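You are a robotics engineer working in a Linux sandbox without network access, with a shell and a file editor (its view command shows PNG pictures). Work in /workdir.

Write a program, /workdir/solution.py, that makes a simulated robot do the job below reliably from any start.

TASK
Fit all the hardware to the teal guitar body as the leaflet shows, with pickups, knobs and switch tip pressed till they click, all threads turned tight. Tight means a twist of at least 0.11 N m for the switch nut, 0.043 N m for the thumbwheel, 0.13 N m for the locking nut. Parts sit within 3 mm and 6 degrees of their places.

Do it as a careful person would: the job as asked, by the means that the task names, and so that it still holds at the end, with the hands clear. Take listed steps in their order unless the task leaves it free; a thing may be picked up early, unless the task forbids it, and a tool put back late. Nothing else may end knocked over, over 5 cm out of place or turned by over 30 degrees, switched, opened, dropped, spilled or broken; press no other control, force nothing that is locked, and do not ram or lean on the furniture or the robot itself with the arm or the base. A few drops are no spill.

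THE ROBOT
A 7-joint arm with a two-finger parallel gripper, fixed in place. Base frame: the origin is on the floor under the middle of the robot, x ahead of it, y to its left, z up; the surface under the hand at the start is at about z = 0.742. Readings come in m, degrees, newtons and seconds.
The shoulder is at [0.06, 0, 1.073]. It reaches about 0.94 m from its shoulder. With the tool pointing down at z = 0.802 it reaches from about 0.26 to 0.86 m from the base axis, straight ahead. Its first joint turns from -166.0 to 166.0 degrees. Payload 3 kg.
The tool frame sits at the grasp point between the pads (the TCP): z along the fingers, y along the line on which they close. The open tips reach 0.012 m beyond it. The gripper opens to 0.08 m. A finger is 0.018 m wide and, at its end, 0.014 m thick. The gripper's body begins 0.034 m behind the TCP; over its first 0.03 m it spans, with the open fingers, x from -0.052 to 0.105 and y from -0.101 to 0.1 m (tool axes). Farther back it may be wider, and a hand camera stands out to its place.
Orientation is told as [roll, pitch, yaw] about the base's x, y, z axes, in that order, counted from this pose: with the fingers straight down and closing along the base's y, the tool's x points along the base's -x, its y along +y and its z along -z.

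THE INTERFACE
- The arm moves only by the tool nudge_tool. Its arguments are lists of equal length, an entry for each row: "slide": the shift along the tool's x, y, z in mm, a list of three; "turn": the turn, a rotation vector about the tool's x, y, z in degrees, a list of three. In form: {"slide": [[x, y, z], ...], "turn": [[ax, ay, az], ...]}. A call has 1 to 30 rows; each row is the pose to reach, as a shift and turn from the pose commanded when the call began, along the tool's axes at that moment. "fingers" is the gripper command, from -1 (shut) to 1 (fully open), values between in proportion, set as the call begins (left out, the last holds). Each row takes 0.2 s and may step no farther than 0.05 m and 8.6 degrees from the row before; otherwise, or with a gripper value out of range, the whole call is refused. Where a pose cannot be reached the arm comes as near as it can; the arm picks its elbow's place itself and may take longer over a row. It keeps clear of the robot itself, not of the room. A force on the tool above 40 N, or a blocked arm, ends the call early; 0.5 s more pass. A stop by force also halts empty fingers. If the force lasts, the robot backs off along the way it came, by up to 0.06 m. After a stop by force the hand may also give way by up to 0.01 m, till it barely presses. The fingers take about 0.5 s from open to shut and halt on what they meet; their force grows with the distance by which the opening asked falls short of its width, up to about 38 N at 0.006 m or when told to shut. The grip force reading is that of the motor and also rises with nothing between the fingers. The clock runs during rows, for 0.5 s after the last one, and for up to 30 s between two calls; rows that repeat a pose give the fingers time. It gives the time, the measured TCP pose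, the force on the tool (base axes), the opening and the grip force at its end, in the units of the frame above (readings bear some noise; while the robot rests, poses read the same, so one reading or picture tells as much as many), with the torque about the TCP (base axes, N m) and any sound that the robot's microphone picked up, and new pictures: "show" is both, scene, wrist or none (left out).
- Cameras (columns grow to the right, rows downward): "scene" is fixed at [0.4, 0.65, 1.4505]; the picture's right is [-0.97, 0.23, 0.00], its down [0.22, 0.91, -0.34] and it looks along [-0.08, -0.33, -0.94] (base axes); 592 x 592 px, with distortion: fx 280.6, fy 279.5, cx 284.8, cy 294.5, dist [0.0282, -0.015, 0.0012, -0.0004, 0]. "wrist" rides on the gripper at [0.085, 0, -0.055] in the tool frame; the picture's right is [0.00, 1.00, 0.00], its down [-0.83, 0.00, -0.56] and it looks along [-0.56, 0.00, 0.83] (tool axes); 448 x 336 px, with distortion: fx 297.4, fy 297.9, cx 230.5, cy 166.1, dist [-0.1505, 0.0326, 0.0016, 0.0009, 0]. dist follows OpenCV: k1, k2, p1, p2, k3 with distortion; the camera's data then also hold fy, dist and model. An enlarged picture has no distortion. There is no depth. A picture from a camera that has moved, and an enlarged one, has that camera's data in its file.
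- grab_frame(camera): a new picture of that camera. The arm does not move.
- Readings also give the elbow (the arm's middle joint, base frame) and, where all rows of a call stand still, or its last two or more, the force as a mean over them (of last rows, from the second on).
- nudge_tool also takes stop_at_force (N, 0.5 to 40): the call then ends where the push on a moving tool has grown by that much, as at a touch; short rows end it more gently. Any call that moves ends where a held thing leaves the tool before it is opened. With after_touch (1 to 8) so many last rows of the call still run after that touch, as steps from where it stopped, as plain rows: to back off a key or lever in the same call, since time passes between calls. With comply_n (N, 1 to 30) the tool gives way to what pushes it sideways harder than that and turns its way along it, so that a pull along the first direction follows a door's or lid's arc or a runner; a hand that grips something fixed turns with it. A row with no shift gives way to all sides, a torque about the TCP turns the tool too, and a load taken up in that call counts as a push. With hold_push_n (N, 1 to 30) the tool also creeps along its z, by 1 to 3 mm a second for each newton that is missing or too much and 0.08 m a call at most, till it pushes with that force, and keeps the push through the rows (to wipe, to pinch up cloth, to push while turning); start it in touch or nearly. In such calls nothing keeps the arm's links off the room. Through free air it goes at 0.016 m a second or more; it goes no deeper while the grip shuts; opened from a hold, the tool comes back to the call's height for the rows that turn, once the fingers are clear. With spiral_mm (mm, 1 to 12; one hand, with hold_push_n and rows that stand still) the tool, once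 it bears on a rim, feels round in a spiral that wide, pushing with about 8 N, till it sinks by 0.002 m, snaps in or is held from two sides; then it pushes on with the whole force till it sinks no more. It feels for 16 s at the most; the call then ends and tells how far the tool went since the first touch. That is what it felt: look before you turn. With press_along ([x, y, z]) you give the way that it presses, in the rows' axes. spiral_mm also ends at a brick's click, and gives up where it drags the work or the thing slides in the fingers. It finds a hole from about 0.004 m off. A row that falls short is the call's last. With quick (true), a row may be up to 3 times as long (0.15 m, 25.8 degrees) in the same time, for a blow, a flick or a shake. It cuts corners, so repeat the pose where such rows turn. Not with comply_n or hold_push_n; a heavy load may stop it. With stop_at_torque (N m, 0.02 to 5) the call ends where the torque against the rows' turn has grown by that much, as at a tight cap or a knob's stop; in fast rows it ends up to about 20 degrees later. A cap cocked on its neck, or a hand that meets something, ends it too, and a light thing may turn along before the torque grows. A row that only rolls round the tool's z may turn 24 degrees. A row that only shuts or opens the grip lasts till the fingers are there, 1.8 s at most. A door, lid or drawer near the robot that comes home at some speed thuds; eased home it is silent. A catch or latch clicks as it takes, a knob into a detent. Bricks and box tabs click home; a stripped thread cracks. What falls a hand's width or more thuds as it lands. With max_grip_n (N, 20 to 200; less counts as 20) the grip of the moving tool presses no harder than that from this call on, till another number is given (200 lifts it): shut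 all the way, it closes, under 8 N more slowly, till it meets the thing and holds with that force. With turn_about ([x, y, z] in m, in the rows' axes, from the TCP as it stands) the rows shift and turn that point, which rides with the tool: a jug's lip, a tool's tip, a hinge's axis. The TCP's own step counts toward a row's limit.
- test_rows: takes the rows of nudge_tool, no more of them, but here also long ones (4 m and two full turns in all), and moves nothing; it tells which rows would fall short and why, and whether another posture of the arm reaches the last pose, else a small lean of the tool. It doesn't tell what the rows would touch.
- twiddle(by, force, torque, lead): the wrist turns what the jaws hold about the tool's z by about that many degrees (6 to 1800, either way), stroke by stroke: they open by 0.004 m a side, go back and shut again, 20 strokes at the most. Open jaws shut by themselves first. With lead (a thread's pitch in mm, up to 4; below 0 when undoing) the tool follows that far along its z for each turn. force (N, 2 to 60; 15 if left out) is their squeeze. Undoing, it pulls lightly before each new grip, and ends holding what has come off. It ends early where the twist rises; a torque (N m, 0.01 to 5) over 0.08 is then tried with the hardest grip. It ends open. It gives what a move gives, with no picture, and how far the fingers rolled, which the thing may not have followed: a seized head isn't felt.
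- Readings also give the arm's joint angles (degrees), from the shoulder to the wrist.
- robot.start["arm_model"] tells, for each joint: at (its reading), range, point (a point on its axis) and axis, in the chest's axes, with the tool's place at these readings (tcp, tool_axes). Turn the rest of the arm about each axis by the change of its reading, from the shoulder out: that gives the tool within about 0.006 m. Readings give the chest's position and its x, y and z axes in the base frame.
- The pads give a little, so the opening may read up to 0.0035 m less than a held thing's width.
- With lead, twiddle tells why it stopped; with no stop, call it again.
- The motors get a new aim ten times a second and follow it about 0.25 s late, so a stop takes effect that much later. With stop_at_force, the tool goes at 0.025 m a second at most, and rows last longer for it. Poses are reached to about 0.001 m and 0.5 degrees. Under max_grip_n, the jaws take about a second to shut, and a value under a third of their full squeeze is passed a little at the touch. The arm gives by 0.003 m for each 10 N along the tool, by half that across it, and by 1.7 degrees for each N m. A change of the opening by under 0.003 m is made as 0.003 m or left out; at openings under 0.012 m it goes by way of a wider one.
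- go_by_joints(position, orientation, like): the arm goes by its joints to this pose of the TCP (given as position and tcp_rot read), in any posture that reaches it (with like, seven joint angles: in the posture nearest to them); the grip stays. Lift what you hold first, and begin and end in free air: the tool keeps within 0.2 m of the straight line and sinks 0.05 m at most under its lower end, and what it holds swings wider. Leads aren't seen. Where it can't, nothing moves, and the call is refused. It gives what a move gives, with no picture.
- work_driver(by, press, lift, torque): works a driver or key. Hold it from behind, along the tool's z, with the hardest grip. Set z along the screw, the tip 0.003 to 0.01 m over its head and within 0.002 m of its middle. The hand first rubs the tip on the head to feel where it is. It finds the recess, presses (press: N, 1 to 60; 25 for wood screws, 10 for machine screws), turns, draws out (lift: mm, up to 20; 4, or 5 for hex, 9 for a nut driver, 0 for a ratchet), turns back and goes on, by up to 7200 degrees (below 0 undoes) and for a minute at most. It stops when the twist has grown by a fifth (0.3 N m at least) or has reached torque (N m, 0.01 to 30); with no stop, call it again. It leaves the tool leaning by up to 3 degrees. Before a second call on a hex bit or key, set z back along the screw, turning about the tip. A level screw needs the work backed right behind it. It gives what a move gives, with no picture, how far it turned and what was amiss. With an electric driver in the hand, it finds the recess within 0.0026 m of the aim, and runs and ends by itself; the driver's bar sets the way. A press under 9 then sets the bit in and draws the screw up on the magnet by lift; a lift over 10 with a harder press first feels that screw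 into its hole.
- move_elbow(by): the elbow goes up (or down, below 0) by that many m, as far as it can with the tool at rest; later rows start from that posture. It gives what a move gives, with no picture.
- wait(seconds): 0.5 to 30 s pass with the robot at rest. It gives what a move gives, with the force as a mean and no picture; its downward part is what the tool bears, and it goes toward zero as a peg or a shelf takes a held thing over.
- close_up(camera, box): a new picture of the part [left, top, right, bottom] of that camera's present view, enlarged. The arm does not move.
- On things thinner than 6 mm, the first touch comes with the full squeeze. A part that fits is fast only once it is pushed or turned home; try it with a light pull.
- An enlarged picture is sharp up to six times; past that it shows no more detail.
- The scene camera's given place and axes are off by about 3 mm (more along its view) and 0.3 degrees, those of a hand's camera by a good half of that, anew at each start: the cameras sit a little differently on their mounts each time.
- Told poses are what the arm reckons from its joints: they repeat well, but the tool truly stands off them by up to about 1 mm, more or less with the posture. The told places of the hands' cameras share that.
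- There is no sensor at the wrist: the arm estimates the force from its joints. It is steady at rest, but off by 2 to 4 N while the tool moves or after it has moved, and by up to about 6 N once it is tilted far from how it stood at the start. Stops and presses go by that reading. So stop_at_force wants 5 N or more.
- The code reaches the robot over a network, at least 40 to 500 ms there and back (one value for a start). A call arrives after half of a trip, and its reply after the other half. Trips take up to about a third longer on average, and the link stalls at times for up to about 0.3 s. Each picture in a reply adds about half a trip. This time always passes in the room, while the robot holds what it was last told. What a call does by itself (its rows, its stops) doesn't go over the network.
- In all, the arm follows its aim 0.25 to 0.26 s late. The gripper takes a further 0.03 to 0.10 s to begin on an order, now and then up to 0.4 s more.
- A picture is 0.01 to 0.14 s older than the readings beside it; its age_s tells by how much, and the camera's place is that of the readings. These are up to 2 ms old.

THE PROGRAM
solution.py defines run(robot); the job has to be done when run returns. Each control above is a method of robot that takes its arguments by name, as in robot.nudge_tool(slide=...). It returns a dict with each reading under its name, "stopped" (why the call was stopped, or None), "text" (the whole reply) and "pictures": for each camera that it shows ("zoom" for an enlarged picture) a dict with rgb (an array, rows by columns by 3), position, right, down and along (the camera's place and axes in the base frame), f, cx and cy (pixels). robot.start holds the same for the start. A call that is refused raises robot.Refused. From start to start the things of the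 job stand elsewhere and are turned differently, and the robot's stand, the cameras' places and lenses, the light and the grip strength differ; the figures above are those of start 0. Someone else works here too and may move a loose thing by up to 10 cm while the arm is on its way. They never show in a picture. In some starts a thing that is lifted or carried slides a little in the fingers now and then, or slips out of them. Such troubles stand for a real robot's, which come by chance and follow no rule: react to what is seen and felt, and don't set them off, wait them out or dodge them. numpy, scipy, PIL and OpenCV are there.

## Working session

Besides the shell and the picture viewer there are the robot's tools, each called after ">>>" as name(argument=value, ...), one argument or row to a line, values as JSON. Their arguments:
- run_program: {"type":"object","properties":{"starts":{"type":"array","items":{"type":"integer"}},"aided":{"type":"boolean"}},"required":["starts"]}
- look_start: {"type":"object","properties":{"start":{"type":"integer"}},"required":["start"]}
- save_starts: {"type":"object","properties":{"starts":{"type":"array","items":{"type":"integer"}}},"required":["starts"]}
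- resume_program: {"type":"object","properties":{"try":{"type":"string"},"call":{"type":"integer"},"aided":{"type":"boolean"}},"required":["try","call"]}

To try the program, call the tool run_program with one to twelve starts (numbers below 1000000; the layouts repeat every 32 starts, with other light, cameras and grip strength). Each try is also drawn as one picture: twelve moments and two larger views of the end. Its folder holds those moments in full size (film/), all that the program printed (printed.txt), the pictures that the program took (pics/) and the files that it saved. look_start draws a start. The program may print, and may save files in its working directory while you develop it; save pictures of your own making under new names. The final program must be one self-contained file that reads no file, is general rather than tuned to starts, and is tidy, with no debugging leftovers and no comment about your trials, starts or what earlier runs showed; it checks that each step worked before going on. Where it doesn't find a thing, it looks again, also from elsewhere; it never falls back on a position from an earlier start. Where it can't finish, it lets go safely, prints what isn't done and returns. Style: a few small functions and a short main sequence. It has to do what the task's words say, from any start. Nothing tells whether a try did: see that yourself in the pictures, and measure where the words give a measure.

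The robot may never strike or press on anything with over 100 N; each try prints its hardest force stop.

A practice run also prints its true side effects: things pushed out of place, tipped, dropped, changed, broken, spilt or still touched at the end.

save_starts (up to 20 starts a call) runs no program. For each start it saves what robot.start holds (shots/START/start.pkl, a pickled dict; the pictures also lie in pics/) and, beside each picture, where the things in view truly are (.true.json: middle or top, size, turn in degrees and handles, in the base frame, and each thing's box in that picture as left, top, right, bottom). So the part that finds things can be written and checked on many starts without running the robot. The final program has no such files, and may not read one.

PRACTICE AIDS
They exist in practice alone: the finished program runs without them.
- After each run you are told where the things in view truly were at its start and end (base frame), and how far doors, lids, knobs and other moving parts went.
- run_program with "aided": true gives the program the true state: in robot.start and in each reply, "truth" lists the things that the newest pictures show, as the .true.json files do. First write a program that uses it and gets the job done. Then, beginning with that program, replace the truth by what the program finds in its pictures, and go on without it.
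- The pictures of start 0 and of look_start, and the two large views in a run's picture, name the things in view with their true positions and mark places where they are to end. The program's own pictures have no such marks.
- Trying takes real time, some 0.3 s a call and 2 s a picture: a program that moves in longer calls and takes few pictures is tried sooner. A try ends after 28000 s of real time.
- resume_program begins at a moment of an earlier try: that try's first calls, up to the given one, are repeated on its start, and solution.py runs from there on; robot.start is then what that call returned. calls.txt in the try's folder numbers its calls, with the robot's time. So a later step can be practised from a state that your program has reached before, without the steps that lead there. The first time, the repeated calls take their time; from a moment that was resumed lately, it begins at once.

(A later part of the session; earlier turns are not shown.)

```bash
cd /workdir; cat src/f_arm.py src/g_bench.py src/h_look.py
```

```text
# ---------------------------------------------------------------- the arm

LENS = pose((85, 0, -55), np.array([[0, 1, 0], [-0.8273, 0, -0.5618], [-0.5618, 0, 0.8273]]).T)
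PALM = np.r_[grid((-22, 0, 22), np.linspace(-101, 101, 21), [-34]),
             grid((-31, 31), np.linspace(-101, 101, 11), (-60, -90, -120)),
             grid((-52, -40), (-40, -20, 0, 20, 40), (-43, -85)),
             grid((40, 60, 80, 97), (-16, 0, 16), [-46]), grid([107], (-16, 0, 16), (-70, -90)),
             grid((-50, 50), (-50, 50), (-160, -220))]


def finger_points(inner, outer):
    """Points on the fingers, over the way their pads sweep between two openings."""
    side = np.r_[grid(np.linspace(-8, 8, 6), np.linspace(inner / 2 + 1, outer / 2 + 13, 8), [12]),
                 grid((-9, 9), np.linspace(inner / 2, outer / 2 + 14, 7), (9, -4)),
                 grid((-9, 0, 9), [outer / 2 + 14], [4]), grid((-9, 0, 9), [outer / 2 + 22], [-12]),
                 grid((-9, 0, 9), [outer / 2 + 28], [-22])]
    return np.r_[side, side * (1, -1, 1)]


class Arm:
    """The robot's controls, with poses told in a frame of choice."""

    def __init__(self, robot):
        start = robot.start
        self.robot, self.optics = robot, start["pictures"]["wrist"]
        self.origin, self.mount, self.clicks = pose(), LENS, 0
        self.shoulder = (start["chest position"] + np.dot(start["arm_model"]["point"][0], start["chest axes"])) * 1000
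        self.note(start)

    def note(self, reply):
        rotation = Rotation.from_euler("xyz", reply["tcp_rot"], degrees=True).as_matrix() @ DOWN
        self.tool = inverse(self.origin) @ pose(np.array(reply["position"]) * 1000, rotation)
        self.width, self.swivel, self.wrist = reply["grip_width"] * 1000, *reply["joint angles"][2::4]
        self.stopped, heard = reply["stopped"] or "", str(reply.get("heard"))
        self.clicks += heard.count("click") + heard.count("snap") - heard.count("pop")

    def rebase(self, frame):
        """Tell poses in this frame from now on."""
        back = inverse(frame)
        self.origin, self.tool, self.shoulder = self.origin @ frame, back @ self.tool, apply(back, self.shoulder)

    def posture(self, tool, wrist=-45.0):
        """Position, lean and yaw of a tool pose, the yaw unwrapped for a last joint near this angle."""
        lean = swing(-Z, tool[:3, 2])
        yaw, azimuth = heading(-(turn(-lean) @ tool[:3, 0])), heading(tool[:3, 3] - self.shoulder)
        return np.r_[tool[:3, 3], lean, azimuth - wrist + wrapped(yaw - azimuth + wrist)]

    def overreach(self, tool):
        """By how much a pose is too far or too near for the arm; below 0 where it is neither."""
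        knuckle = tool[:3, 3] - 207 * tool[:3, 2] - self.shoulder
        stretch = np.linalg.norm(knuckle - 88 * unit(knuckle - tool[:3, 2] * (knuckle @ tool[:3, 2])))
        return max(stretch - 711, 265 - stretch)

    def reaches(self, tool):
        twist = self.posture(tool)[6] - heading(tool[:3, 3] - self.shoulder)
        return self.overreach(tool) < 0 and -100 < twist < 192

    def path(self, goals, pace):
        """Poses in small steps from the present one through the goals."""
        poses, start = [], self.posture(self.tool, self.wrist)
        for end in map(self.posture, goals):
            span = end - start
            count = int(max(np.linalg.norm(span[:3]) / pace, (np.linalg.norm(span[3:6]) + abs(span[6])) / 8)) + 1
            poses += [pose(q[:3], turn(q[3:6]) @ upright(q[6])) for q in np.linspace(start, end, count + 1)[1:]]
            start = end
        return poses

    def rows(self, poses, opening=None, **options):
        if opening is not None:
            options["fingers"] = float(np.clip(opening / 40 - 1, -1, 1))
        steps = [inverse(self.tool) @ step for step in poses]
        self.note(self.robot.nudge_tool(slide=[step[:3, 3].tolist() for step in steps],
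                                        turn=[turn_vector(step[:3, :3]).tolist() for step in steps], **options))

    def move(self, *goals, pace=45.0, rest=1, **options):
        """Go through these poses, so many millimetres a row; tells whether the last was reached."""
        poses = self.path(goals, pace)
        poses += poses[-1:] * rest
        for first in range(0, len(poses), 28):
            rows = poses[first:first + 28]
            self.rows(rows if near(self.tool, rows[0], 49, 8.5) else [poses[first - 1]] + rows, **options)
            if self.stopped:
                return False
            if not near(self.tool, rows[-1], 1.2, 1):
                self.rows([self.tool])
            if not near(self.tool, rows[-1], 25, 6):
                return False
        return near(self.tool, goals[-1], 4, 3)

    def rise(self, by, **options):
        return self.move(shifted(self.tool, Z * by), **{"pace": 12, "rest": 0, **options})

    def unwind(self, tool):
        """Go by the joints to an upright pose, with the elbow straight above the line of the arm."""
        goal = self.origin @ tool
        azimuth, angles = heading(goal[:3, 3]), Rotation.from_matrix(goal[:3, :3] @ DOWN).as_euler("xyz", degrees=True)
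        self.note(self.robot.go_by_joints(position=(goal[:3, 3] / 1000).tolist(), orientation=angles.tolist(),
                                          like=[azimuth, 15, 0, 125, 0, 40, wrapped(azimuth - angles[2])]))

    def feel(self):
        """Feel round for the hole under a part that has landed on a rim, then take the push off."""
        self.rows([self.tool], hold_push_n=10, spiral_mm=2.5)
        self.rows([shifted(self.tool, Z * 3)])

    def grip(self, opening):
        self.rows([self.tool], opening)

    def roll(self, by, sink, opening):
        """Set the fingers, then turn the upright tool clockwise about its axis as it sinks."""
        start, count = self.tool, int(abs(by) / 23) + 1
        shares = np.r_[0, 0, np.linspace(0, 1, count + 1)]
        self.rows([start @ pose(Z * sink * share, turn(Z * by * share)) for share in shares], opening)

    def shoot(self, points, screens=()):
        """An enlarged picture that takes in these points."""
        local = apply(inverse(self.tool @ self.mount), points)
        rays, lens = np.clip(local[:, :2] / np.maximum(local[:, 2:], 1), -1, 1), self.optics
        bend = np.polyval([lens["dist"][1], lens["dist"][0], 1], np.minimum((rays ** 2).sum(1, keepdims=True), 1.5))
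        spots, size = (lens["cx"], lens["cy"]) + lens["f"] * rays * bend, np.array(lens["rgb"].shape[1::-1])
        low = np.clip(spots.min(0), 0, size - 40)
        box = np.r_[low, np.clip(spots.max(0), low + 40, size)]
        picture = self.robot.close_up(camera="wrist", box=box.tolist())["pictures"]["zoom"]
        axes = self.origin[:3, :3].T @ np.c_[picture["right"], picture["down"], picture["along"]]
        tool = pose(self.tool[:3, 3], Rotation.from_matrix(axes @ LENS[:3, :3].T).as_matrix())
        fingers = [apply(tool, grid((-10, 10), (self.width / 2 + np.array([-1, 30])) * side, (13, -37))) for side in (-1, 1)]
        return View(picture, tool @ self.mount, fingers + list(screens))

    def shoot_hand(self, points):
        """The same for points in the tool's frame, and told in that frame."""
        view = self.shoot(apply(self.tool, points))
        return View(dict(rgb=view.rgb, f=view.f, cx=view.centre[0], cy=view.centre[1]), self.mount)


# ---------------------------------------------------------------- the bench and moving about over it

MAP_CORNER, MAP_CELL, MAP_SIZE = np.array([-720.0, -380.0]), 2.0, (720, 380)
PERCH = pose((60, -10, 150), upright(90))
LEAFLETS = [np.concatenate([grid(np.linspace(*xs, 9), [y], (TABLE, z)) for y, z in np.linspace(*zip(ys, zs), 7)])
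            for xs, ys, zs in KEEP_OUT[:2]]


class Part:
    """A piece of hardware, where it was last seen, and the grasps that have failed on it."""

    def __init__(self, name, frame, score):
        self.name, self.kind, self.shape = name, KINDS[name], KINDS[name].shape
        self.frame, self.score, self.failed = frame, score, []

    def covers(self, points, margin):
        return self.shape.distance(apply(inverse(self.frame), points)) < margin

    def overlaps(self, other):
        gap = np.linalg.norm(self.frame[:2, 3] - other.frame[:2, 3])
        return gap < 7 or gap < 110 and any(
            a.covers(apply(b.frame, b.shape.inner * 0.8), 0.5).any() for a, b in ((self, other), (other, self)))

    @property
    def lowest(self):
        return apply(self.frame, self.shape.points)[:, 2].min()

    @property
    def tilt(self):
        return angle(self.frame[:3, 2], Z)


def map_cells(points):
    cells = np.round((points[..., :2] - MAP_CORNER) / MAP_CELL).astype(int)
    return tuple(np.moveaxis(np.clip(cells, 0, np.subtract(MAP_SIZE, 1)), -1, 0))


def bare_heights():
    """The heights of the bench with the bare body and the furniture on it."""
    heights = np.full(MAP_SIZE, TABLE, np.float32)
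    cv2.fillPoly(heights, [np.int32(np.c_[map_cells(OUTLINE)[::-1]])], 0)
    for seat in CAVITIES:
        (left, right), (front, back) = map_cells(seat.shape.box(pose(seat.spot), 0)[[0, -1]])
        heights[left + 1:right, front + 1:back] = CAVITY_FLOOR
    for xs, ys, zs in KEEP_OUT:
        (left, right), (front, back) = map_cells(np.c_[xs, ys])
        heights[left:right + 1, front:back + 1] = np.linspace(*zs, back + 1 - front)
    for seat in POSTS + STUDS + POTS + [SWITCH]:
        points = seat.shape.points + seat.spot
        np.maximum.at(heights, map_cells(points), points[:, 2])
    return heights


class Relief:
    """A height map of things that the hand must not touch."""

    def __init__(self, heights, clouds):
        heights = heights.copy()
        for points in clouds:
            np.maximum.at(heights, map_cells(points), points[:, 2])
        self.maps = [cv2.dilate(heights, cv2.getStructuringElement(cv2.MORPH_ELLIPSE, (k, k))) for k in (1, 3, 9)]

    def depths(self, points):
        """How deep the points dip into the map as it is, a little widened, and widened further."""
        cells = map_cells(points)
        return np.maximum([(heights[cells] - points[..., 2]).max() for heights in self.maps], 0)


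class Bench:
    """What is known of the work: the parts, the measured seats and the things in the way."""

    def __init__(self, robot):
        self.arm, self.heights, self.clutter = Arm(robot), bare_heights(), np.zeros((0, 3))
        self.loose, self.fitted, self.seats, self.leads = [], [], {}, {}
        self.cast, self.load = np.zeros(3), None

    def missing(self):
        """How many parts of each kind are still to be fitted."""
        return collections.Counter(step.name for step in STEPS) - collections.Counter(p.name for p in self.fitted)

    def likely(self, name):
        """The loose parts of this name, the surest first."""
        return sorted((part for part in self.loose if part.name == name), key=lambda part: -part.score)

    def relief(self, without=None, floor=TABLE):
        loose = [part for name, count in self.missing().items() for part in self.likely(name)[:count]]
        parts = [part for part in loose + self.fitted if part is not without and part.score > 0.3]
        return Relief(np.maximum(self.heights, floor), [apply(part.frame, part.shape.points) for part in parts])

    def lose(self, part, place):
        """Forget a part that is not where it was taken to be, and keep the place as a lead."""
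        self.loose = [other for other in self.loose if other is not part]
        self.leads.setdefault(part.name, []).append(place[:2])


def travel(bench, goal, **options):
    """Go to a pose by the simplest way that keeps the hand and its load clear."""
    arm, relief = bench.arm, bench.relief(floor=-20)
    hand = np.r_[PALM, finger_points(0, arm.width), finger_points(*[options.get("opening", arm.width)] * 2)]
    if bench.load:
        hand = np.r_[hand, apply(bench.load.frame, bench.load.shape.inner)]

    def raised(tool, level, front):
        return pose((tool[0, 3], min(tool[1, 3], front), max(tool[2, 3], level)), tool[:3, :3])

    def cost(way):
        poses = arm.path(way, 16)
        strain = sum(max(arm.overreach(tool), 0) for tool in poses)
        return 5 * strain + sum(relief.depths(apply(tool, hand) - Z * 8)[2] for tool in poses)

    ways = [[goal]] + [[raised(arm.tool, level, np.inf), raised(arm.tool, level, front),
                        raised(goal, level, front), raised(goal, level, np.inf), goal]
                       for front in (np.inf, 90, 0) for level in (20, 70, 130)]
    costs = []
    for way in ways:
        costs.append(cost(way) + len(costs))
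        if costs[-1] < len(costs):
            break
    return arm.move(*ways[int(np.argmin(costs))], **options)


def viewpoints(bench, target, distance, slant, count):
    """Tool poses from which the camera looks at a target from well-spread sides."""
    arm, relief, options = bench.arm, bench.relief(), []
    hand, gaze = np.r_[PALM, finger_points(80, 80)], turn(-Y * 28) @ Z
    for side in range(0, 360, 15):
        for roll, lean in ((0, slant), (40, slant), (-40, slant), (80, slant), (-80, slant), (0, slant + 15),
                           (60, slant + 15), (-60, slant + 15), (110, slant), (-110, slant)):
            back, rotation = turn(Z * side) @ turn(Y * lean) @ Z, upright(side + 180 + roll)
            rotation = turn(swing(rotation @ gaze, -back)) @ rotation
            tool = pose(target + back * distance - rotation @ LENS[:3, 3], rotation)
            sight = target + np.outer(np.linspace(35, distance, 20), back) - Z * 8
            if arm.reaches(tool) and not relief.depths(np.r_[apply(tool, hand) - Z * 15, sight])[2]:
                options.append((side, tool, abs(roll) / 5 + lean - slant + abs(wrapped(side + 90)) / 15))
                break
    chosen = []

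    def merit(option):
        return min([abs(wrapped(option[0] - side)) for side, _, _ in chosen] + [90]) - option[2]

    for _ in range(min(count, len(options))):
        chosen.append(max(options, key=merit))
    for _ in range(len(chosen)):
        chosen.pop(0)
        chosen.append(max(options, key=merit))
    tools = sorted((tool for _, tool, _ in chosen), key=lambda tool: arm.posture(tool)[6])
    yaw = arm.posture(arm.tool, arm.wrist)[6]
    return min(tools, tools[::-1], key=lambda order: sum(abs(arm.posture(tool)[6] - yaw) for tool in order[:1]))


def photograph(bench, boxes, distance, slant, count):
    """Pictures of these clouds of points from several sides, a list for each side."""
    groups = []
    if abs(bench.arm.swivel) > 35:
        travel(bench, PERCH, opening=80)
        bench.arm.unwind(PERCH)
    for tool in viewpoints(bench, np.concatenate(boxes).mean(0), distance, slant, count):
        travel(bench, tool, rest=2, opening=80)
        groups.append([bench.arm.shoot(box, LEAFLETS) for box in boxes])
    return groups


def close_views(bench, shape, frame, margin, count=2):
    return sum(photograph(bench, [shape.box(frame, margin)], 150 + shape.size[1] / 4, 33, count), [])


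# ---------------------------------------------------------------- finding the body, the seats and the parts

def teal_patch(picture):
    """How well, and at what pose in the base frame, the body's outline covers teal in a plain picture."""
    axis = np.arange(-1000, 1000, 5.0)
    rays = grid(axis, axis, [BODY_TOP - 6]).reshape(len(axis), -1, 3) - np.array(picture["position"]) * 1000
    rays = rays @ np.c_[picture["right"], picture["down"]] / np.maximum(rays @ picture["along"], 1)[..., None]
    bend = np.polyval([picture["dist"][1], picture["dist"][0], 1], np.minimum((rays ** 2).sum(-1, keepdims=True), 2.2))
    pixels = np.clip((picture["cx"], picture["cy"]) + picture["f"] * rays * bend, -9, 9999)
    inside = ((pixels > 0) & (pixels < picture["rgb"].shape[1::-1])).all(-1)
    hue, saturation, value = cv2.split(cv2.cvtColor(lookup(picture["rgb"], pixels), cv2.COLOR_RGB2HSV))
    teal = (inside & (hue > 50) & (hue < 93) & (saturation > 45) & (value > 50)).T.astype(np.float32)
    fits = []
    for yaw in range(0, 360, 3):
        corners = np.int32((OUTLINE @ turn(Z * yaw)[:2, :2].T / 5 + 50) * 16)
        body = cv2.fillPoly(np.zeros((101, 101), np.float32), [corners], 1, shift=4)
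        rim = cv2.dilate(body, np.ones((9, 9))) - body
        _, score, _, spot = cv2.minMaxLoc(cv2.filter2D(teal, -1, body / body.sum() - 0.7 * rim / rim.sum()))
        fits.append((score, pose((*axis[list(spot)], BODY_TOP), turn(Z * yaw))))
    return best(fits)


def sight_body(arm):
    """The body's rough pose from the scene camera, or else from the hand camera as the arm looks about."""
    start, fits = arm.tool, [teal_patch(arm.robot.start["pictures"]["scene"])]
    for sweep in (-25, 25, -50, 50):
        if best(fits)[0] > 0.45:
            break
        arm.move(pose(rotation=turn(Z * sweep)) @ start)
        fits += [teal_patch(arm.robot.grab_frame(camera=camera)["pictures"][camera]) for camera in ("scene", "wrist")]
    return best(fits)[1]


def calibrate(bench):
    """Find how the hand camera sits on its mount from a sight of the finger pads against the body."""
    arm, fits = bench.arm, []
    for yaw in (180, 90, 20):
        travel(bench, pose((50, 0, 85), upright(yaw) @ turn(Y * 44)), rest=2, opening=80)
        shape = pads(arm.width)
        views = [arm.shoot_hand(Y * side * (arm.width / 2 + 7) + grid(*[(-14, 14)] * 3)) for side in (-1, 1)]
        seen = slide(shape, pose(), views, (7, 7, 7), 1.0)
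        fits.append(refine(shape, seen, views, (1, 0.8) + FINE, (3, 3, 3, 0.02, 0.02, 0.02), pose()))
        if fits[-1][0] > 0.55:
            break
    arm.mount = inverse(best(fits)[1]) @ LENS


def find_body(bench):
    """Make the body's frame the working one, fixed by the two pickup cavities."""
    arm, outlines = bench.arm, Shape(2.0)
    for seat in CAVITIES:
        outlines.add(pose(seat.spot), *seat.shape.edges[::2].transpose(1, 0, 2))
    arm.rebase(sight_body(arm))
    calibrate(bench)
    for span in (60, 90, 120):
        views = sum(photograph(bench, [outlines.box(pose(), (span - 10, span - 10, 0))], 240 + span, 22, 2), [])
        guesses = [slide(outlines, pose(rotation=turn(Z * yaw)), views, (span, span, 0), 3.0) for yaw in range(-6, 7, 3)]
        support, body = best(refine(outlines, guess, views, (3, 2) + COARSE, (20, 20, 1, 0.02, 0.02, 9)) for guess in guesses)
        if support > 0.45:
            top = apply(body, grid(np.linspace(-110, 60, 18), (-55, 55), [0]))
            bench.cast = np.mean([view.colour(top) for view in views], axis=0) - TEAL
            return arm.rebase(pose(body[:3, 3], turn(Z * heading(body[:3, 0]))))
    raise Trouble("the guitar body was not found")


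def measure_seat(bench, seat):
    """Where a post, stud, shaft or cavity stands, measured from close by while it is still bare."""
    nominal = pose(seat.spot)
    for count in (2, 3, 4):
        if seat in bench.seats:
            break
        views = close_views(bench, seat.shape, nominal, 7, count)
        guess = slide(seat.shape, nominal, views, (3.5, 3.5, 1.5), 0.7)
        support, frame = refine(seat.shape, guess, views, FINE, (3, 3, 1, 0.1, 0.1, 0.1 if seat.shape.round else 1))
        if support > 0.3:
            bench.seats[seat] = frame
    if seat not in bench.seats:
        raise Trouble("its place on the body was not found")
    return bench.seats[seat]


def measure_place(bench, step):
    """The pose on the body's top over which a step's part belongs."""
    frames = [measure_seat(bench, seat) for seat in step.seats]
    along = frames[0][:3, 3] - frames[1][:3, 3] if len(frames) == 2 else frames[0][:3, 1]
    return pose(np.mean(frames, axis=0)[:3, 3], turn(Z * (heading(along) - 90)))


def survey(bench, centre):
    """Photograph a patch of the bench and bring the parts and obstacles known in it up to date."""
    half, centre = 160, np.clip(centre, (-560, -150), (560, 200))
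    if abs(centre[0]) < 270:
        centre[1] = min(centre[1], 90)
    floors = (TABLE, -23, -2) if abs(centre[0]) < 300 else (TABLE,)
    quarters = [grid((-15 * i, half * i), (-15 * j, half * j), (TABLE, floors[-1] + 25)) + (*centre, 0)
                for i in (-1, 1) for j in (-1, 1)]
    groups, found = photograph(bench, quarters, 385, 24, 4), []
    if len(groups) < 2:
        return
    for floor in floors[::-1]:
        volume = Volume(groups, centre, half, floor)
        found += [Part(name, frame, score) for name, count in bench.missing().items()
                  for score, frame in volume.find(KINDS[name], bench.cast, count + 2) if score > 0.15]
    found = [part for part in found if -6 < part.lowest - bench.heights[map_cells(part.frame[:3, 3])] < 30]
    found += [part for part in bench.loose if np.abs(part.frame[:2, 3] - centre).max() > half - 60]
    bench.loose = []
    for part in sorted(found, key=lambda part: -part.score):
        if len(bench.likely(part.name)) < 5 and not any(part.overlaps(other) for other in bench.loose + bench.fitted):
            bench.loose.append(part)
    bench.clutter = np.concatenate([points[(np.abs(points[:, :2] - centre).max(1) < half - 25) == fresh]
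                                    for points, fresh in ((bench.clutter, False), (volume.ridges(), True))])


def inspect(bench, part):
    """Measure a part from close by; tells whether it is there."""
    shape, give = part.shape, (3, 3, 3, 10, 10, 10)
    views = close_views(bench, shape, part.frame, 12, 2 if part.tilt < 15 and part.score > 0.4 else 3)
    if len(views) < 2:
        return False
    guesses = [refine(shape, slide(shape, part.frame, views, (4, 4, 3), 1.0), views, COARSE[2:], give)]
    if guesses[0][0] < 0.6:
        floor = max(part.lowest - 11, TABLE)
        volume = Volume([[view] for view in views], part.frame[:2, 3], shape.size[1] / 2 + 25, floor)
        guesses += volume.find(part.kind, bench.cast, 2)
    support, frame = best(refine(shape, guess, views, FINE, give) for _, guess in guesses)
    part.score = support * likeness(part.kind, [frame], views, bench.cast)[0] ** 0.3
    if part.score < (0.25 if shape.round or shape.size[0] < 20 else 0.36):
        return False
    part.frame = right_way_up(part.kind, frame, views)
    return True


def locate(bench, name):
    """A loose part of this name, measured from close by; the search widens until one is found."""
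    patches, refuted = list(PATCHES[:4] * bool(bench.fitted) + PATCHES[4:]), []
    for _ in range(30):
        part = next((part for part in bench.likely(name)
                     if sum(apart(part.frame, frame) < 15 for frame in refuted) < 2), None)
        promising = part is not None and part.score > 0.4
        if bench.leads.get(name) and not promising:
            survey(bench, bench.leads[name].pop())
        elif part:
            if inspect(bench, part):
                return part
            refuted += [part.frame] * (1 if promising else 2)
            bench.loose.remove(part)
            if promising:
                bench.lose(part, part.frame[:3, 3])
        elif patches:
            survey(bench, patches.pop(0))
        else:
            break
    raise Trouble("it was not found")
```

```bash
cd /workdir; cat src/i_grasp.py src/j_fit.py
```

```text
# ---------------------------------------------------------------- picking up and setting down

MOST_LEAN = 48
PAD_SWEEP = grid((-6, -2, 2, 6), np.arange(-45, 45, 0.75), (-2, 4, 7, 9.6))


def laid(rotation, up):
    """A long part's axes, renamed so that z is whichever of its four long sides faces most nearly this way."""
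    return max((rotation @ turn(Y * roll) for roll in (0, 90, 180, 270)), key=lambda axes: axes[:, 2] @ up)


def grasp_options(part):
    """Tool poses that would grasp a part, and what is awkward about each, the least awkward first."""
    size = part.shape.size
    if part.shape.round:
        axes = turn(Z * heading(part.frame[:3, 2])) @ turn(Y * part.tilt)
        spins, slides = [(spin, 0) for spin in range(0, 360, 10)], (0, -3, 3, -6, 6)
    else:
        axes, slides = laid(part.frame[:3, :3], Z), np.array([0, -0.15, 0.15, -0.3, 0.3]) * size[1]
        spins = [(90 + spin + skew, abs(skew) + spin % 180 / 2)
                 for spin in range(0, 360, 90 if size[1] < 70 else 180) for skew in (0, -12, 12, -24, 24)]
    spin, pitch, roll = grid(range(len(spins)), range(-176, 180, 8), (0, -9, 9, -18, 18, -27, 27)).T
    spin, skew = np.array(spins)[spin].T
    rotations = axes @ Rotation.from_euler("ZYX", np.c_[spin, 180 + pitch, roll], degrees=True).as_matrix()
    lean = np.degrees(np.arccos(np.clip(-rotations[:, 2, 2], -1, 1)))
    left_over = np.maximum(np.abs(pitch) - MOST_LEAN, 0)
    topples = left_over > np.degrees(np.arctan2(size[0], size[2])) - 12
    awkward = 0.25 * lean + 1.5 * np.abs(roll) + skew + 0.5 * left_over + 30 * topples
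    options = [(awkward[k] + 2 * abs(extra) + 0.5 * abs(along) + 25 * bool(along or pitch[k]), k, along, extra)
               for k in np.nonzero(lean < 50)[0] for along in slides
               for extra in (0, -1.5, 1.2, *(-4.5, -9)[:int(size[2] / 12)])]
    for cost, k, along, extra in sorted(options):
        depth = extra + (min(part.kind.lift, 9) if pitch[k] and part.shape.round else part.kind.lift)
        spot = part.frame[:3, 3] + along * (rotations[k][:, 0] if part.shape.round else axes[:, 1])
        yield cost, pose(spot - rotations[k][:, 2] * depth, rotations[k])


def in_fingers(part, tool):
    """The pose in the tool's frame that a part takes as the pads close on it."""
    held = inverse(tool) @ part.frame
    if part.shape.round:
        align = swing(held[:3, 2], held[:3, 2] * (1, 0, 1))
    else:
        across = held[:3, np.abs(held[1, :3]).argmax()]
        align = swing(across, Y * np.sign(across[1]))
    return pose(held[:3, 3] * (1, 0, 1), turn(align) @ held[:3, :3])


def standing(up):
    """The tool's rotation that brings a direction in its frame as near to the vertical as the hand can lean."""
    lean = swing(upright(180) @ up, Z)
    return turn(unit(lean) * min(np.linalg.norm(lean), MOST_LEAN)) @ upright(180)


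def breadth(part, held):
    """The part's size along the line on which the fingers close, were it held like this."""
    return np.ptp(part.shape.points @ held[1, :3])


def pinch(part, tool):
    """Where along their way the two pads would meet a part, or None if they would miss its flanks."""
    held, back = in_fingers(part, tool), inverse(part.frame) @ tool
    swept = apply(back, PAD_SWEEP)
    inside = part.shape.distance(swept) < 0.3
    if inside.any() and np.ptp(swept[inside] @ held[1, :3]) > 0.96 * breadth(part, held) - 1:
        return PAD_SWEEP[inside, 1].min(), PAD_SWEEP[inside, 1].max()


def plan_grasp(bench, part):
    """The least awkward grasp that is within reach and clear of other things: its pose and the opening for it."""
    arm, relief, plans = bench.arm, bench.relief(part), [(400, None, None)]
    clutter = Relief(np.full(MAP_SIZE, TABLE), [bench.clutter[~part.covers(bench.clutter, 4)]])
    cloud = apply(part.frame, part.shape.points[::5])
    floor = part.lowest + min(part.kind.lift + part.shape.size[2] / 2 - 12.2, 0.5)
    for cost, tool in grasp_options(part):
        if cost > plans[-1][0]:
            break
        cost += 0.3 * max(arm.overreach(tool) + 20, 0) + 20 * sum(near(tool, failed, 8, 25) for failed in part.failed)
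        palm = relief.depths(apply(tool, np.r_[PALM, PALM[::3] - Z * 25])) @ (20, 3, 0.4)
        flanks = cost + palm < plans[-1][0] and arm.reaches(tool) and pinch(part, tool)
        local = apply(inverse(tool), cloud)
        if not flanks or np.ptp(flanks) > 72 or local[:, 2].min() < -28:
            continue
        tool, width = tool @ pose(Y * np.mean(flanks)), np.ptp(flanks)
        fingers = apply(tool, finger_points(width - 2, width + 7))
        cost += palm + relief.depths(np.r_[fingers, fingers[::3] - tool[:3, 2] * 25]) @ (20, 3, 0.4)
        cost += np.minimum(clutter.depths(fingers), 6) @ (1.5, 1, 0.4) + 8 * max(floor - fingers[:, 2].min(), 0)
        cost += 0.005 * abs(arm.posture(tool)[6] - 90)
        if part.shape.round and part.tilt > 50:
            down = standing(part.frame[:3, 2] @ tool[:3, :3])[2]
            cost += 4 * max((local @ down).min() - (finger_points(0, 0) @ down).min(), 0)
        if cost < plans[-1][0]:
            plans.append((cost, tool, width + 7))
    if len(plans) == 1:
        raise Trouble("it lies where the hand cannot take it")
    return plans[-1][1:]


def holding(bench):
    """Whether the fingers still hold the load; if they don't, it is noted as lost here."""
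    arm, part = bench.arm, bench.load
    if part and arm.width < 0.6 * breadth(part, part.frame):
        bench.lose(part, arm.tool[:3, 3])
        bench.load = None
    return bench.load is not None


def release(bench):
    arm, part = bench.arm, bench.load
    part.frame, part.score, part.failed, bench.load = arm.tool @ part.frame, 1, [], None
    arm.grip(arm.width + 8)


def pick(bench, part):
    """Grasp a part and lift it; tells whether it came."""
    arm, (tool, opening) = bench.arm, plan_grasp(bench, part)
    part.failed.append(tool)
    if not travel(bench, tool @ pose(-Z * 35), opening=opening):
        return False
    if arm.move(tool @ pose(-Z * 12), pace=10, stop_at_force=9) or apart(arm.tool, tool) < 14:
        arm.move(tool, pace=3, stop_at_force=8) or arm.move(tool, pace=1, stop_at_force=8)
    if pinch(part, arm.tool @ pose(Z * 1.6)):
        held = in_fingers(part, arm.tool)
        arm.grip(0)
        if breadth(part, held) - 4 < arm.width < opening - 4:
            bench.loose.remove(part)
            bench.clutter = bench.clutter[~part.covers(bench.clutter, 4)]
            part.frame, bench.load = held, part
            arm.rise(35)
            return holding(bench)
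        arm.grip(opening)
    arm.move(tool @ pose(-Z * 35), pace=12)
    return False


def measure_load(bench):
    """Look how the load sits between the fingers."""
    part, fits = bench.load, []
    view = bench.arm.shoot_hand(part.shape.box(part.frame, 6))
    for pitch in (0, -12, 12, -25, 25):
        guess = pose(part.frame[:3, 3], turn(Y * pitch) @ part.frame[:3, :3])
        guess = slide(part.shape, guess, [view], (4.5, 0, 4.5), 0.6)
        support, frame = refine(part.shape, guess, [view], FINE, (2, 0.3, 2, 2, 8, 2), part.frame)
        fits.append((support - 0.01 * apart(frame, part.frame) - 0.002 * angle(frame[:3, 2], part.frame[:3, 2]), frame))
    part.frame = best(fits + [(0.2, part.frame)])[1]


def held_plainly(part):
    """Whether the load sits upright and centred in the fingers, ready to be fitted."""
    (along, _, depth), square = part.frame[:3, 3], part.shape.round or abs(part.frame[1, 0]) > 0.9
    return (square and angle(part.frame[:3, 2], -Z) < 10 and abs(along) < 2 + part.shape.size[1] / 15
            and -2.5 < depth - part.kind.lift < 4)


def resting_pose(bench, yaw):
    """The tool pose that stands the load on the free place, as upright as the hand can lean."""
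    part = bench.load
    up = part.frame[:3, 2] if part.shape.round else laid(part.frame[:3, :3], -Z)[:, 2]
    rotation = turn(Z * yaw) @ standing(up)
    lowest = (np.r_[apply(part.frame, part.shape.points), finger_points(*[bench.arm.width] * 2)] @ rotation[2]).min()
    return pose(REST - rotation @ part.frame[:3, 3] * (1, 1, 0) - Z * lowest, rotation)


def set_down(bench):
    """Put the load down on the free place of the body's top."""
    arm, part, relief = bench.arm, bench.load, bench.relief()
    hand = np.r_[PALM, finger_points(arm.width, arm.width + 8), apply(part.frame, part.shape.inner)]

    def cost(yaw):
        tool = resting_pose(bench, yaw)
        return (relief.depths(apply(tool, hand)) @ (20, 3, 1) + abs(yaw) / 60 + 1000 * (not arm.reaches(tool))
                + max(arm.overreach(tool) + 30, 0))

    yaw = min(range(-180, 180, 15), key=cost)
    travel(bench, shifted(resting_pose(bench, yaw), Z * 30))
    if not holding(bench):
        return
    measure_load(bench)
    goal = resting_pose(bench, yaw)
    arm.move(shifted(goal, Z * 7), pace=8)
    arm.move(shifted(goal, -Z * 8), pace=1.5, stop_at_force=6)
    release(bench)
    arm.rise(40)
    if part.tilt < 45:
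        part.frame = pose(REST + Z * part.shape.size[2] / 2, turn(swing(part.frame[:3, 2], Z)) @ part.frame[:3, :3])
    bench.loose.append(part)


def topple(bench, part):
    """Tip a long part that lies on its side over its lower edge, with a finger at each of its ends."""
    arm, (_, core, radius, low, high) = bench.arm, part.shape.blocks[0]
    behind = unit(np.cross(part.frame[:3, 1], Z))
    behind *= np.copysign(1, behind @ part.frame[:3, 2])
    corners = apply(part.frame, grid((-core[0] - radius, core[0] + radius), [0], (low, high)))
    edge = corners[(corners @ (behind + Z)).argmin()]
    lever, axis = behind * np.ptp(corners @ behind) + Z * 0.72 * np.ptp(corners[:, 2]), np.cross(behind, Z)
    rotation = upright(heading(behind) % 180)
    arc = [pose(edge + turn(axis * tip) @ lever + behind * 8.5 + Z * 10.5, rotation) for tip in range(0, 61, 12)]
    travel(bench, shifted(arc[0], behind * 3 + Z * 30), opening=min(part.shape.size[1] - 22, 80))
    if arm.move(shifted(arc[0], behind * 3), pace=4, stop_at_force=8):
        arm.move(*arc, pace=4, stop_at_force=15)
        part.frame = pose(edge, turn(axis * 90)) @ shifted(part.frame, -edge)
    arm.rise(35)


def fetch(bench, name):
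    """Get a part into a plain grasp, by way of the free place if it lies badly."""
    for _ in range(12):
        part = locate(bench, name)
        if not part.shape.round and part.tilt > 55 and np.linalg.norm((part.frame[:3, 3] - REST)[:2]) < 14:
            topple(bench, part)
        elif pick(bench, part):
            if held_plainly(part):
                return part
            set_down(bench)
    raise Trouble("it could not be picked up")


# ---------------------------------------------------------------- fitting

TWIST = 0.19  # N m, more than any of the threads needs
TURNS = 6  # from a thread's start to its end


def over(part, place, height):
    """The tool pose that holds the load upright at this height over its place."""
    rotation = turn(swing(upright(90) @ part.frame[:3, 2], Z)) @ upright(90)
    if not part.shape.round:
        askew = wrapped(2 * (heading(place[:3, 1]) - heading(rotation @ part.frame[:3, 1]))) / 2
        rotation = turn(Z * askew) @ rotation
    return pose(place[:3, 3] + Z * height - rotation @ part.frame[:3, 3], rotation)


def lower(bench, step, place):
    """Bring the load down onto its seat, feeling round if it lands on the rim; tells whether it went on."""
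    arm, part, clicks = bench.arm, bench.load, bench.arm.clicks

    def way_left():
        return (arm.tool @ part.frame)[2, 3] - place[2, 3] - step.touch

    travel(bench, over(part, place, step.over + 14))
    for _ in range(3):
        if not holding(bench):
            return False
        measure_load(bench)
        if not held_plainly(part):
            return False
        arm.move(over(part, place, step.over + 7), pace=8)
        arm.move(over(part, place, step.over + 2.5), pace=4)
        for attempt, force in enumerate((7, 14, 14, 14)):
            if attempt > 1:
                arm.feel()
            beyond = 1 if step.action == "lay" else 6
            arm.move(shifted(arm.tool, -Z * (way_left() + beyond)), pace=2, stop_at_force=force)
            if way_left() < 1.8 or arm.clicks > clicks or not holding(bench):
                return holding(bench)
        arm.rise(step.over + 10 - step.touch - way_left(), pace=6)
    return False


def press(arm, clicks):
    """Press down until there is one more click than counted."""
    for force in (20, 30):
        if arm.clicks <= clicks:
            arm.move(shifted(arm.tool, -Z * 22), pace=1.5, stop_at_force=force)


def push(bench, part, clicks):
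    """Press a part home with the shut fingertips."""
    top = part.frame[:3, 3] + Z * part.shape.size[2] / 2
    travel(bench, pose(top + Z * 45, upright(90)), opening=0)
    bench.arm.move(pose(top + Z * 18, upright(90)), pace=8)
    press(bench.arm, clicks)
    bench.arm.rise(30)


def screw(arm, step, place, height):
    """Run a threaded part down in long strokes, then tighten it; tells whether the twist was reached."""
    kind, pitch = KINDS[step.name], (step.touch - step.home) / TURNS
    width = kind.shape.size[0]

    def centre(height, yaw):
        arm.move(pose(place[:3, 3] + Z * (height + kind.lift), upright(yaw)), pace=8, opening=width + 9)

    centre(height, 90)
    for _ in range(int((height - step.home) / pitch * 360 / 285)):
        arm.roll(-185 - arm.wrist, 0, width + 9)
        arm.rows([pose(place[:3, 3] + Z * (height + kind.lift), upright(arm.posture(arm.tool)[6]))])
        arm.roll(285, pitch * 285 / 360, width - 4)
        height -= pitch * 285 / 360
    arm.roll(-45 - arm.wrist, 0, width + 9)
    for _ in range(4):
        centre(step.home + 0.7, 135)
        arm.note(arm.robot.twiddle(by=480, force=15, torque=TWIST, lead=pitch))
        if "torque asked" in arm.stopped:
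            return True
    return False


def finish(bench, step, place, part, clicks):
    """Fasten a part that sits on its seat and look whether it is home."""
    arm, height = bench.arm, step.touch
    for attempt in range(3):
        fast = screw(arm, step, place, height) if step.action == "screw" else step.action == "lay"
        if step.action == "press" and attempt:
            push(bench, part, clicks)
        arm.rise(40)
        fast = fast or step.action == "press" and arm.clicks > clicks
        part.frame, part.score = shifted(place, Z * (step.home if fast else height)), 1
        if not inspect(bench, part):
            if fast and step.action != "lay":
                return True
            bench.lose(part, place[:3, 3])
            return False
        x, y, height = part.frame[:3, 3] - place[:3, 3]
        seated = np.hypot(x, y) < 2.5 and part.tilt < 6
        if fast and (step.action == "press" or seated and height < step.home + 2):
            return True
        if step.action == "lay" or not seated:
            bench.loose.append(part)
            return False
    raise Trouble("it would not go home")


def assemble(bench, step):
    """Do one step of the leaflet."""
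    arm, place = bench.arm, measure_place(bench, step)
    for _ in range(6):
        part, clicks = fetch(bench, step.name), arm.clicks
        if lower(bench, step, place):
            if step.action == "press":
                press(arm, clicks)
            release(bench)
            if finish(bench, step, place, part, clicks):
                part.frame, part.score = shifted(place, Z * step.home), 1
                return bench.fitted.append(part)
        elif holding(bench):
            set_down(bench)
    raise Trouble("it would not go onto its place")


def withdraw(bench):
    """Put down what is held and take the hand clear."""
    if holding(bench):
        set_down(bench)
    travel(bench, pose((0, -120, 200), upright(90)))


def run(robot):
    bench = Bench(robot)
    try:
        find_body(bench)
    except Trouble as trouble:
        return print(f"Nothing is fitted: {trouble}.")
    try:
        for centre in PATCHES[:4]:
            survey(bench, centre)
        for step in STEPS:
            assemble(bench, step)
        print("All the hardware is fitted.")
    except (Trouble, robot.Refused) as trouble:
        left = [step.name for step in STEPS[len(bench.fitted):]]
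        print(f"Stopped at the {left[0]}: {trouble}. Not fitted: {', '.join(left)}.")
    withdraw(bench)
```

```bash
cd /workdir; ls dev runs; cat dev/harness.py dev/build.py dev/ed.py dev/lg.py
```

```text
dev:
base.py
bodies.pkl
build.py
data.py
dry.py
ed.py
g_arm.py
g_arm0.py
g_body.py
g_find.py
g_fit.py
g_geo.py
g_parts.py
g_shape.py
g_view.py
gather1.py
gather2.py
gather3.py
harness.py
lg.py
lib.py
m1.py
m2.py
m3.py
m4.py
m5.py
m6.py
m7.py
mk.sh
model_tool.py
mont.py
mounts.pkl
old
om.py
t1.py
t10.py
t11.py
t12.py
t13.py
t14.py
t15.py
t16.py
t2.py
t3.py
t4.py
t5.py
t6.py
t7.py
t8.py
t9.py
truth.py
x1.py
x2.py
x3.py
x4.py
x5.py
x_dog.py
x_lib.py

runs:
003_start1
004_start0
005_start0
006_start0
007_start4
008_start0
008_start1
008_start2
008_start3
008_start4
008_start5
009_start0
009_start32
010_start0
010_start32
010_start64
010_start96
011_start0
012_start0
013_start0
014_start0
014_start128
014_start32
014_start64
014_start96
015_start1
015_start12
015_start14
015_start2
015_start21
015_start25
015_start27
015_start28
015_start30
015_start32
015_start5
015_start7
016_start0
016_start1
016_start13
016_start14
016_start2
016_start23
016_start30
016_start33
016_start4
016_start5
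016_start6
016_start9


# ================================================================ practice harness
import pickle, time, os, signal, sys, traceback, re
np.set_printoptions(precision=1, suppress=True, linewidth=220)
LOG=open('log.txt','w'); H=dict(depth=0,t=0,n=0,truth=[],tag=[],shots=[],ov=0,bench=None,last={})
TN={'small pickup ring':'small ring','large pickup ring':'large ring','switch washer':'washer'}
def log(*a): print(f"{H['t']:6.0f} {H['n']:4d}",' '*H['depth'],*a,file=LOG,flush=True)
class Dog:
    def __init__(s,r,limit,calls):
        s.r,s.t0,s.limit,s.calls,s.start,s.Refused=r,time.time(),limit,calls,r.start,r.Refused; signal.alarm(limit+600)
    def __getattr__(s,k):
        if H['n']>s.calls or time.time()-s.t0>s.limit: raise SystemExit('watchdog')
        def call(**kw):
            H['n']+=1
            try: r=getattr(s.r,k)(**kw)
            except s.Refused as e: log('REFUSED',k,e); raise
            H['t']=r.get('time_s',H['t']); H['last']=r
            if r.get('truth') is not None: H['truth']=r['truth']
            if r.get('heard'): log('heard',r['heard'])
            if k=='twiddle': log('twiddle',(r.get('stopped') or '')[:150],f"{r['position'][2]:.4f}")
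            elif k=='go_by_joints': log('unwind',H.get('joints'),r['joint angles'])
            elif 'spiral_mm' in kw: log('spiral',r.get('stopped'),r['text'].split('chest axes')[-1][50:260].replace('\n',' | '),(inverse(H['bench'].arm.origin)@np.r_[np.array(r['position'])*1000,1])[:3],r['ft_force'])
            elif r.get('stopped'): log('stop',('touch' if 'changed by' in r['stopped'] else r['stopped'][:70]),'at',(inverse(H['bench'].arm.origin)@np.r_[np.array(r['position'])*1000,1])[:3])
            elif k=='nudge_tool' and 'short' in r['text']: log('short',r['joint angles'],(inverse(H['bench'].arm.origin)@np.r_[np.array(r['position'])*1000,1])[:3])
            H['joints']=r.get('joint angles',H.get('joints'))
            if kw.get('fingers')==-1: H['shut']=r['grip_width']*1000
            return r
        return call
def true_near(name,frame):
    T=H['truth']; T=T['things'] if isinstance(T,dict) else T; o=H['bench'].arm.origin; out=[]
    for t in T:
        if 'centre' not in t: continue
        d=frame[:3,3]-apply(inverse(o),np.array(t['centre'])*1000)
        if np.linalg.norm(d)<30: out.append((np.linalg.norm(d),f"[{TN.get(t['name'],t['name'])} err {d} tilt {t.get('tilt')} yaw {wrapped(t.get('yaw',0)-heading(o[:3,0])):.0f}]"))
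    return min(out)[1] if out else '[no truth]'
def P(f): return f'{f[:3,3]} tilt {angle(f[:3,2],Z):.0f} yaw {heading(f[:3,0]):.0f}'
def G(f): return f'{f[:3,3]} axis {turn_vector(turn(swing(-Z,f[:3,2])))}'
def show(name,sh,T,vs):
    for v in vs:
        I=v.rgb[...,::-1].copy()
        for p in v.project(apply(T,visible(sh,T,v)[::2,0]))[0]: cv2.circle(I,(int(p[0]*8+.5),int(p[1]*8+.5)),7,(0,0,255),-1,cv2.LINE_AA,3)
        H['ov']+=1; cv2.imwrite(f"o{H['ov']:03d}_{name.replace(' ','')}.jpg",I[::-1,::-1],[1,80])
_vinit=View.__init__
def vinit(s,picture,frame,screens=()):
    _vinit(s,picture,frame,screens); H['views']=H.get('views',[])[-7:]+[s]
    H['shots'].append(dict(jpg=cv2.imencode('.jpg',s.rgb[...,::-1],[1,95])[1],f=s.f,c=s.centre,frame=frame,clear=cv2.imencode('.png',s.clear)[1],tag=list(H['tag']),n=H['n'],truth=H['truth']))
View.__init__=vinit
def wrap(name,before=None,after=None):
    fn=globals()[name]
    def w(*a,**k):
        tag=before(*a,**k) if before else None
        if tag is not None: log(name,tag); H['depth']+=1
        H['tag'].append((name,H['n'],str(tag)))
        try: r=fn(*a,**k)
        except Trouble as e: log(name,'TROUBLE',e); raise
        finally:
            H['tag'].pop()
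            if tag is not None: H['depth']-=1
        if after:
            m=after(r,*a,**k)
            if m is not None: log(name,'->',m)
        return r
    globals()[name]=w
def a_views(r,*a,**k): H['close']=r; H['supports']=[]
def a_refine(r,*a,**k): H['support']=r[0]; H.setdefault('supports',[]).append(round(r[0],2))
def b_inspect(b,p): H.setdefault('looks',[]).append(dict(n=H['n'],name=p.name,guess=p.frame,score=p.score,cast=b.cast))
def a_inspect(r,b,p):
    H['looks'][-1].update(end=H['n'],frame=p.frame,ok=r,after=p.score,truth=true_near(p.name,p.frame))
    show(('in_' if r else 'no_')+p.name,p.shape,p.frame,H['close']); return f"{p.name} {r} score {p.score:.2f} {H['supports'][:1]+H['supports'][-5:]} {P(p.frame)} {true_near(p.name,p.frame)}"
def a_seat(r,b,s):
    if s in H.setdefault('seen',[]): return None
    H['seen'].append(s); show('seat',s.shape,r,H['close']); return f"{s.spot} off {r[:3,3]-s.spot} yaw {heading(r[:3,0]):.1f} {H['supports']}"
def b_load(b): H['was']=b.load.frame; H['supports']=[]
def a_load(r,b):
    p=b.load; show('hand_'+p.name,p.shape,p.frame,H['views'][-1:]); return f"{G(p.frame)} was {H['was'][:3,3]} w {b.arm.width:.1f} {H['supports']} {true_near(p.name,b.arm.tool@p.frame)}"
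def a_survey(r,b,c):
    return f"cpu {time.process_time():.0f} clutter {len(b.clutter)} "+'; '.join(f'{p.name} {p.score:.2f} {p.frame[:3,3].round().astype(int)} {p.tilt:.0f}' for p in b.loose if np.abs(p.frame[:2,3]-c).max()<160)
def a_plan(r,b,p):
    tool,op=r; return f"lean {angle(tool[:3,2],-Z):.0f} yaw {b.arm.posture(tool)[6]:.0f} open {op:.0f} {G(inverse(tool)@p.frame)} depths {b.relief(p).depths(apply(tool,np.r_[PALM,finger_points(op-9,op)]))} reach {b.arm.overreach(tool):.0f}"
def a_travel(r,b,goal,**k):
    if not r: return f"MISSED {goal[:3,3]} at {b.arm.tool[:3,3]} joints {H['last'].get('joint angles')}"
def b_find(b): H['bench']=b; return ''
def where(b):
    p=b.load; return f"w {b.arm.width:.1f} part at {P(b.arm.tool@p.frame)}" if p else f"w {b.arm.width:.1f} empty"
wrap('refine',None,a_refine); wrap('close_views',None,a_views); wrap('inspect',b_inspect,a_inspect); wrap('measure_seat',None,a_seat); wrap('measure_load',b_load,a_load)
wrap('survey',lambda b,c:np.round(c),a_survey); wrap('plan_grasp',None,a_plan); wrap('travel',None,a_travel)
wrap('find_body',b_find,lambda r,b:f"{P(b.arm.origin)} support {H['support']:.2f} cast {(b.cast*100).round()} shoulder {b.arm.shoulder}")
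wrap('calibrate',None,lambda r,b:f"{(b.arm.mount@inverse(LENS))[:3,3]} {H['supports']}")
wrap('assemble',lambda b,s:f'==== {s.name} {s.seats[0].spot}',lambda r,b,s:f'cpu {time.process_time():.0f} real {time.time()-H["t0"]:.0f}')
wrap('pick',None,lambda r,b,p:f"{r} shut {H.pop('shut',-1):.1f} {where(b)}"); wrap('set_down',lambda b:''); wrap('topple',lambda b,p:'')
wrap('lower',None,lambda r,b,s,pl:f'{r} {where(b)} place {pl[:3,3]}'); wrap('press',None,lambda r,a,c:f"{r} tool {a.tool[:3,3]} {where(H['bench'])}")
wrap('screw',lambda a,s,p,h:f'from {h:.1f}',lambda r,*a:r); wrap('finish',None,lambda r,*a:r); wrap('push',lambda b,p,c:'')
_run=run
def run(robot):
    H['t0']=time.time(); m=re.search(r'start(\d+)',os.getcwd()); log(os.getcwd(),os.cpu_count())
    SETUP(robot)
    try: _run(Dog(robot,LIMIT,3500))
    except BaseException: log(traceback.format_exc()); print(traceback.format_exc()[-600:])
    finally:
        pickle.dump(dict(shots=H['shots'],looks=H.get('looks'),origin=H['bench'].arm.origin),open('shots.pkl','wb')); print('real',round(time.time()-H['t0']),'cpu',round(time.process_time()),'robot',round(H['t']),'calls',H['n'])
LIMIT=4500
def SETUP(robot): pass
# build.py [plan]  plan: python dict start -> step indices (default: all); 'final' writes the bare program
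import sys,glob,pickle,numpy as np
src=''.join(open(f).read() for f in sorted(glob.glob('/workdir/src/?_*.py')))
if sys.argv[1:2]!=['final']:
    plan=eval(sys.argv[1]) if len(sys.argv)>1 else {}
    keys={tuple(np.round(pickle.load(open(f'/workdir/shots/{s}/start.pkl','rb'))['pictures']['scene']['position'],4).tolist()):list(v) for s,v in plan.items() if s!='*'}
    src+=open('/workdir/dev/harness.py').read()+f'''
def SETUP(robot):
    keep={keys}.get(tuple(np.round(robot.start['pictures']['scene']['position'],4).tolist()),{list(plan.get('*',range(19)))})
    log('steps',keep); ALL=list(STEPS); done=[ALL[k] for k in keep]; inner=assemble
    def some(b,s):
        if not any(s is d for d in done): return
        try: inner(b,s)
        except Trouble:
            if holding(b): set_down(b)
    globals()['assemble']=some
'''
    if len(sys.argv)>2: src+=open(sys.argv[2]).read()
open('/workdir/solution.py','w').write(src); compile(src,'s','exec'); print(len(src.splitlines()),'lines')
import glob
def sub(f,old,new):
    p=glob.glob(f'/workdir/src/{f}_*.py')[0]; s=open(p).read(); assert s.count(old)==1,(f,s.count(old),old[:70]); open(p,'w').write(s.replace(old,new))
def between(f,a,b,new):
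    p=glob.glob(f'/workdir/src/{f}_*.py')[0]; s=open(p).read(); i=s.index(a); j=s.index(b,i+1) if b else len(s); open(p,'w').write(s[:i]+new+s[j:])
# lg.py RUN START [regex to begin at] [lines] : compact view of a log
import sys,re
L=open(f'/workdir/runs/{sys.argv[1]}_start{sys.argv[2]}/log.txt').read().splitlines()
pat=sys.argv[3] if len(sys.argv)>3 else '===='; n=int(sys.argv[4]) if len(sys.argv)>4 else 40
k=[i for i,l in enumerate(L) if re.search(pat,l)][0]; out=[]
for l in L[k:]:
    if re.search(r'survey ->|assemble ->|twiddle|finish -> True|screw from',l): continue
    l=re.sub(r'^ *\d+ +(\d+) +',r'\1 ',l); l=re.sub(r'stop nudge_tool stopped in row \d+: the force on the tool changed by as much as was aske F \[[^]]*\]','touch',l)
    l=re.sub(r'\[(0\.\d+,? ?)+\]','',l) if 'inspect' in l or 'measure_load' in l else l
    l=re.sub(r'-0\.(?=[ \]])','0',l); l=re.sub(r'\.(?=[ \]])','',l); l=re.sub(r' +',' ',l).replace('[ ','[').replace(' ]',']').replace(' ->','').replace('measure_','').replace('plan_grasp','plan').replace(' part at','')
    l=re.sub(r' yaw -?\d+','',l) if not re.search('ring|pickup|bridge|tail|plan',l) else l
    out.append(l[:190])
print('\n'.join(out[:n]))
```

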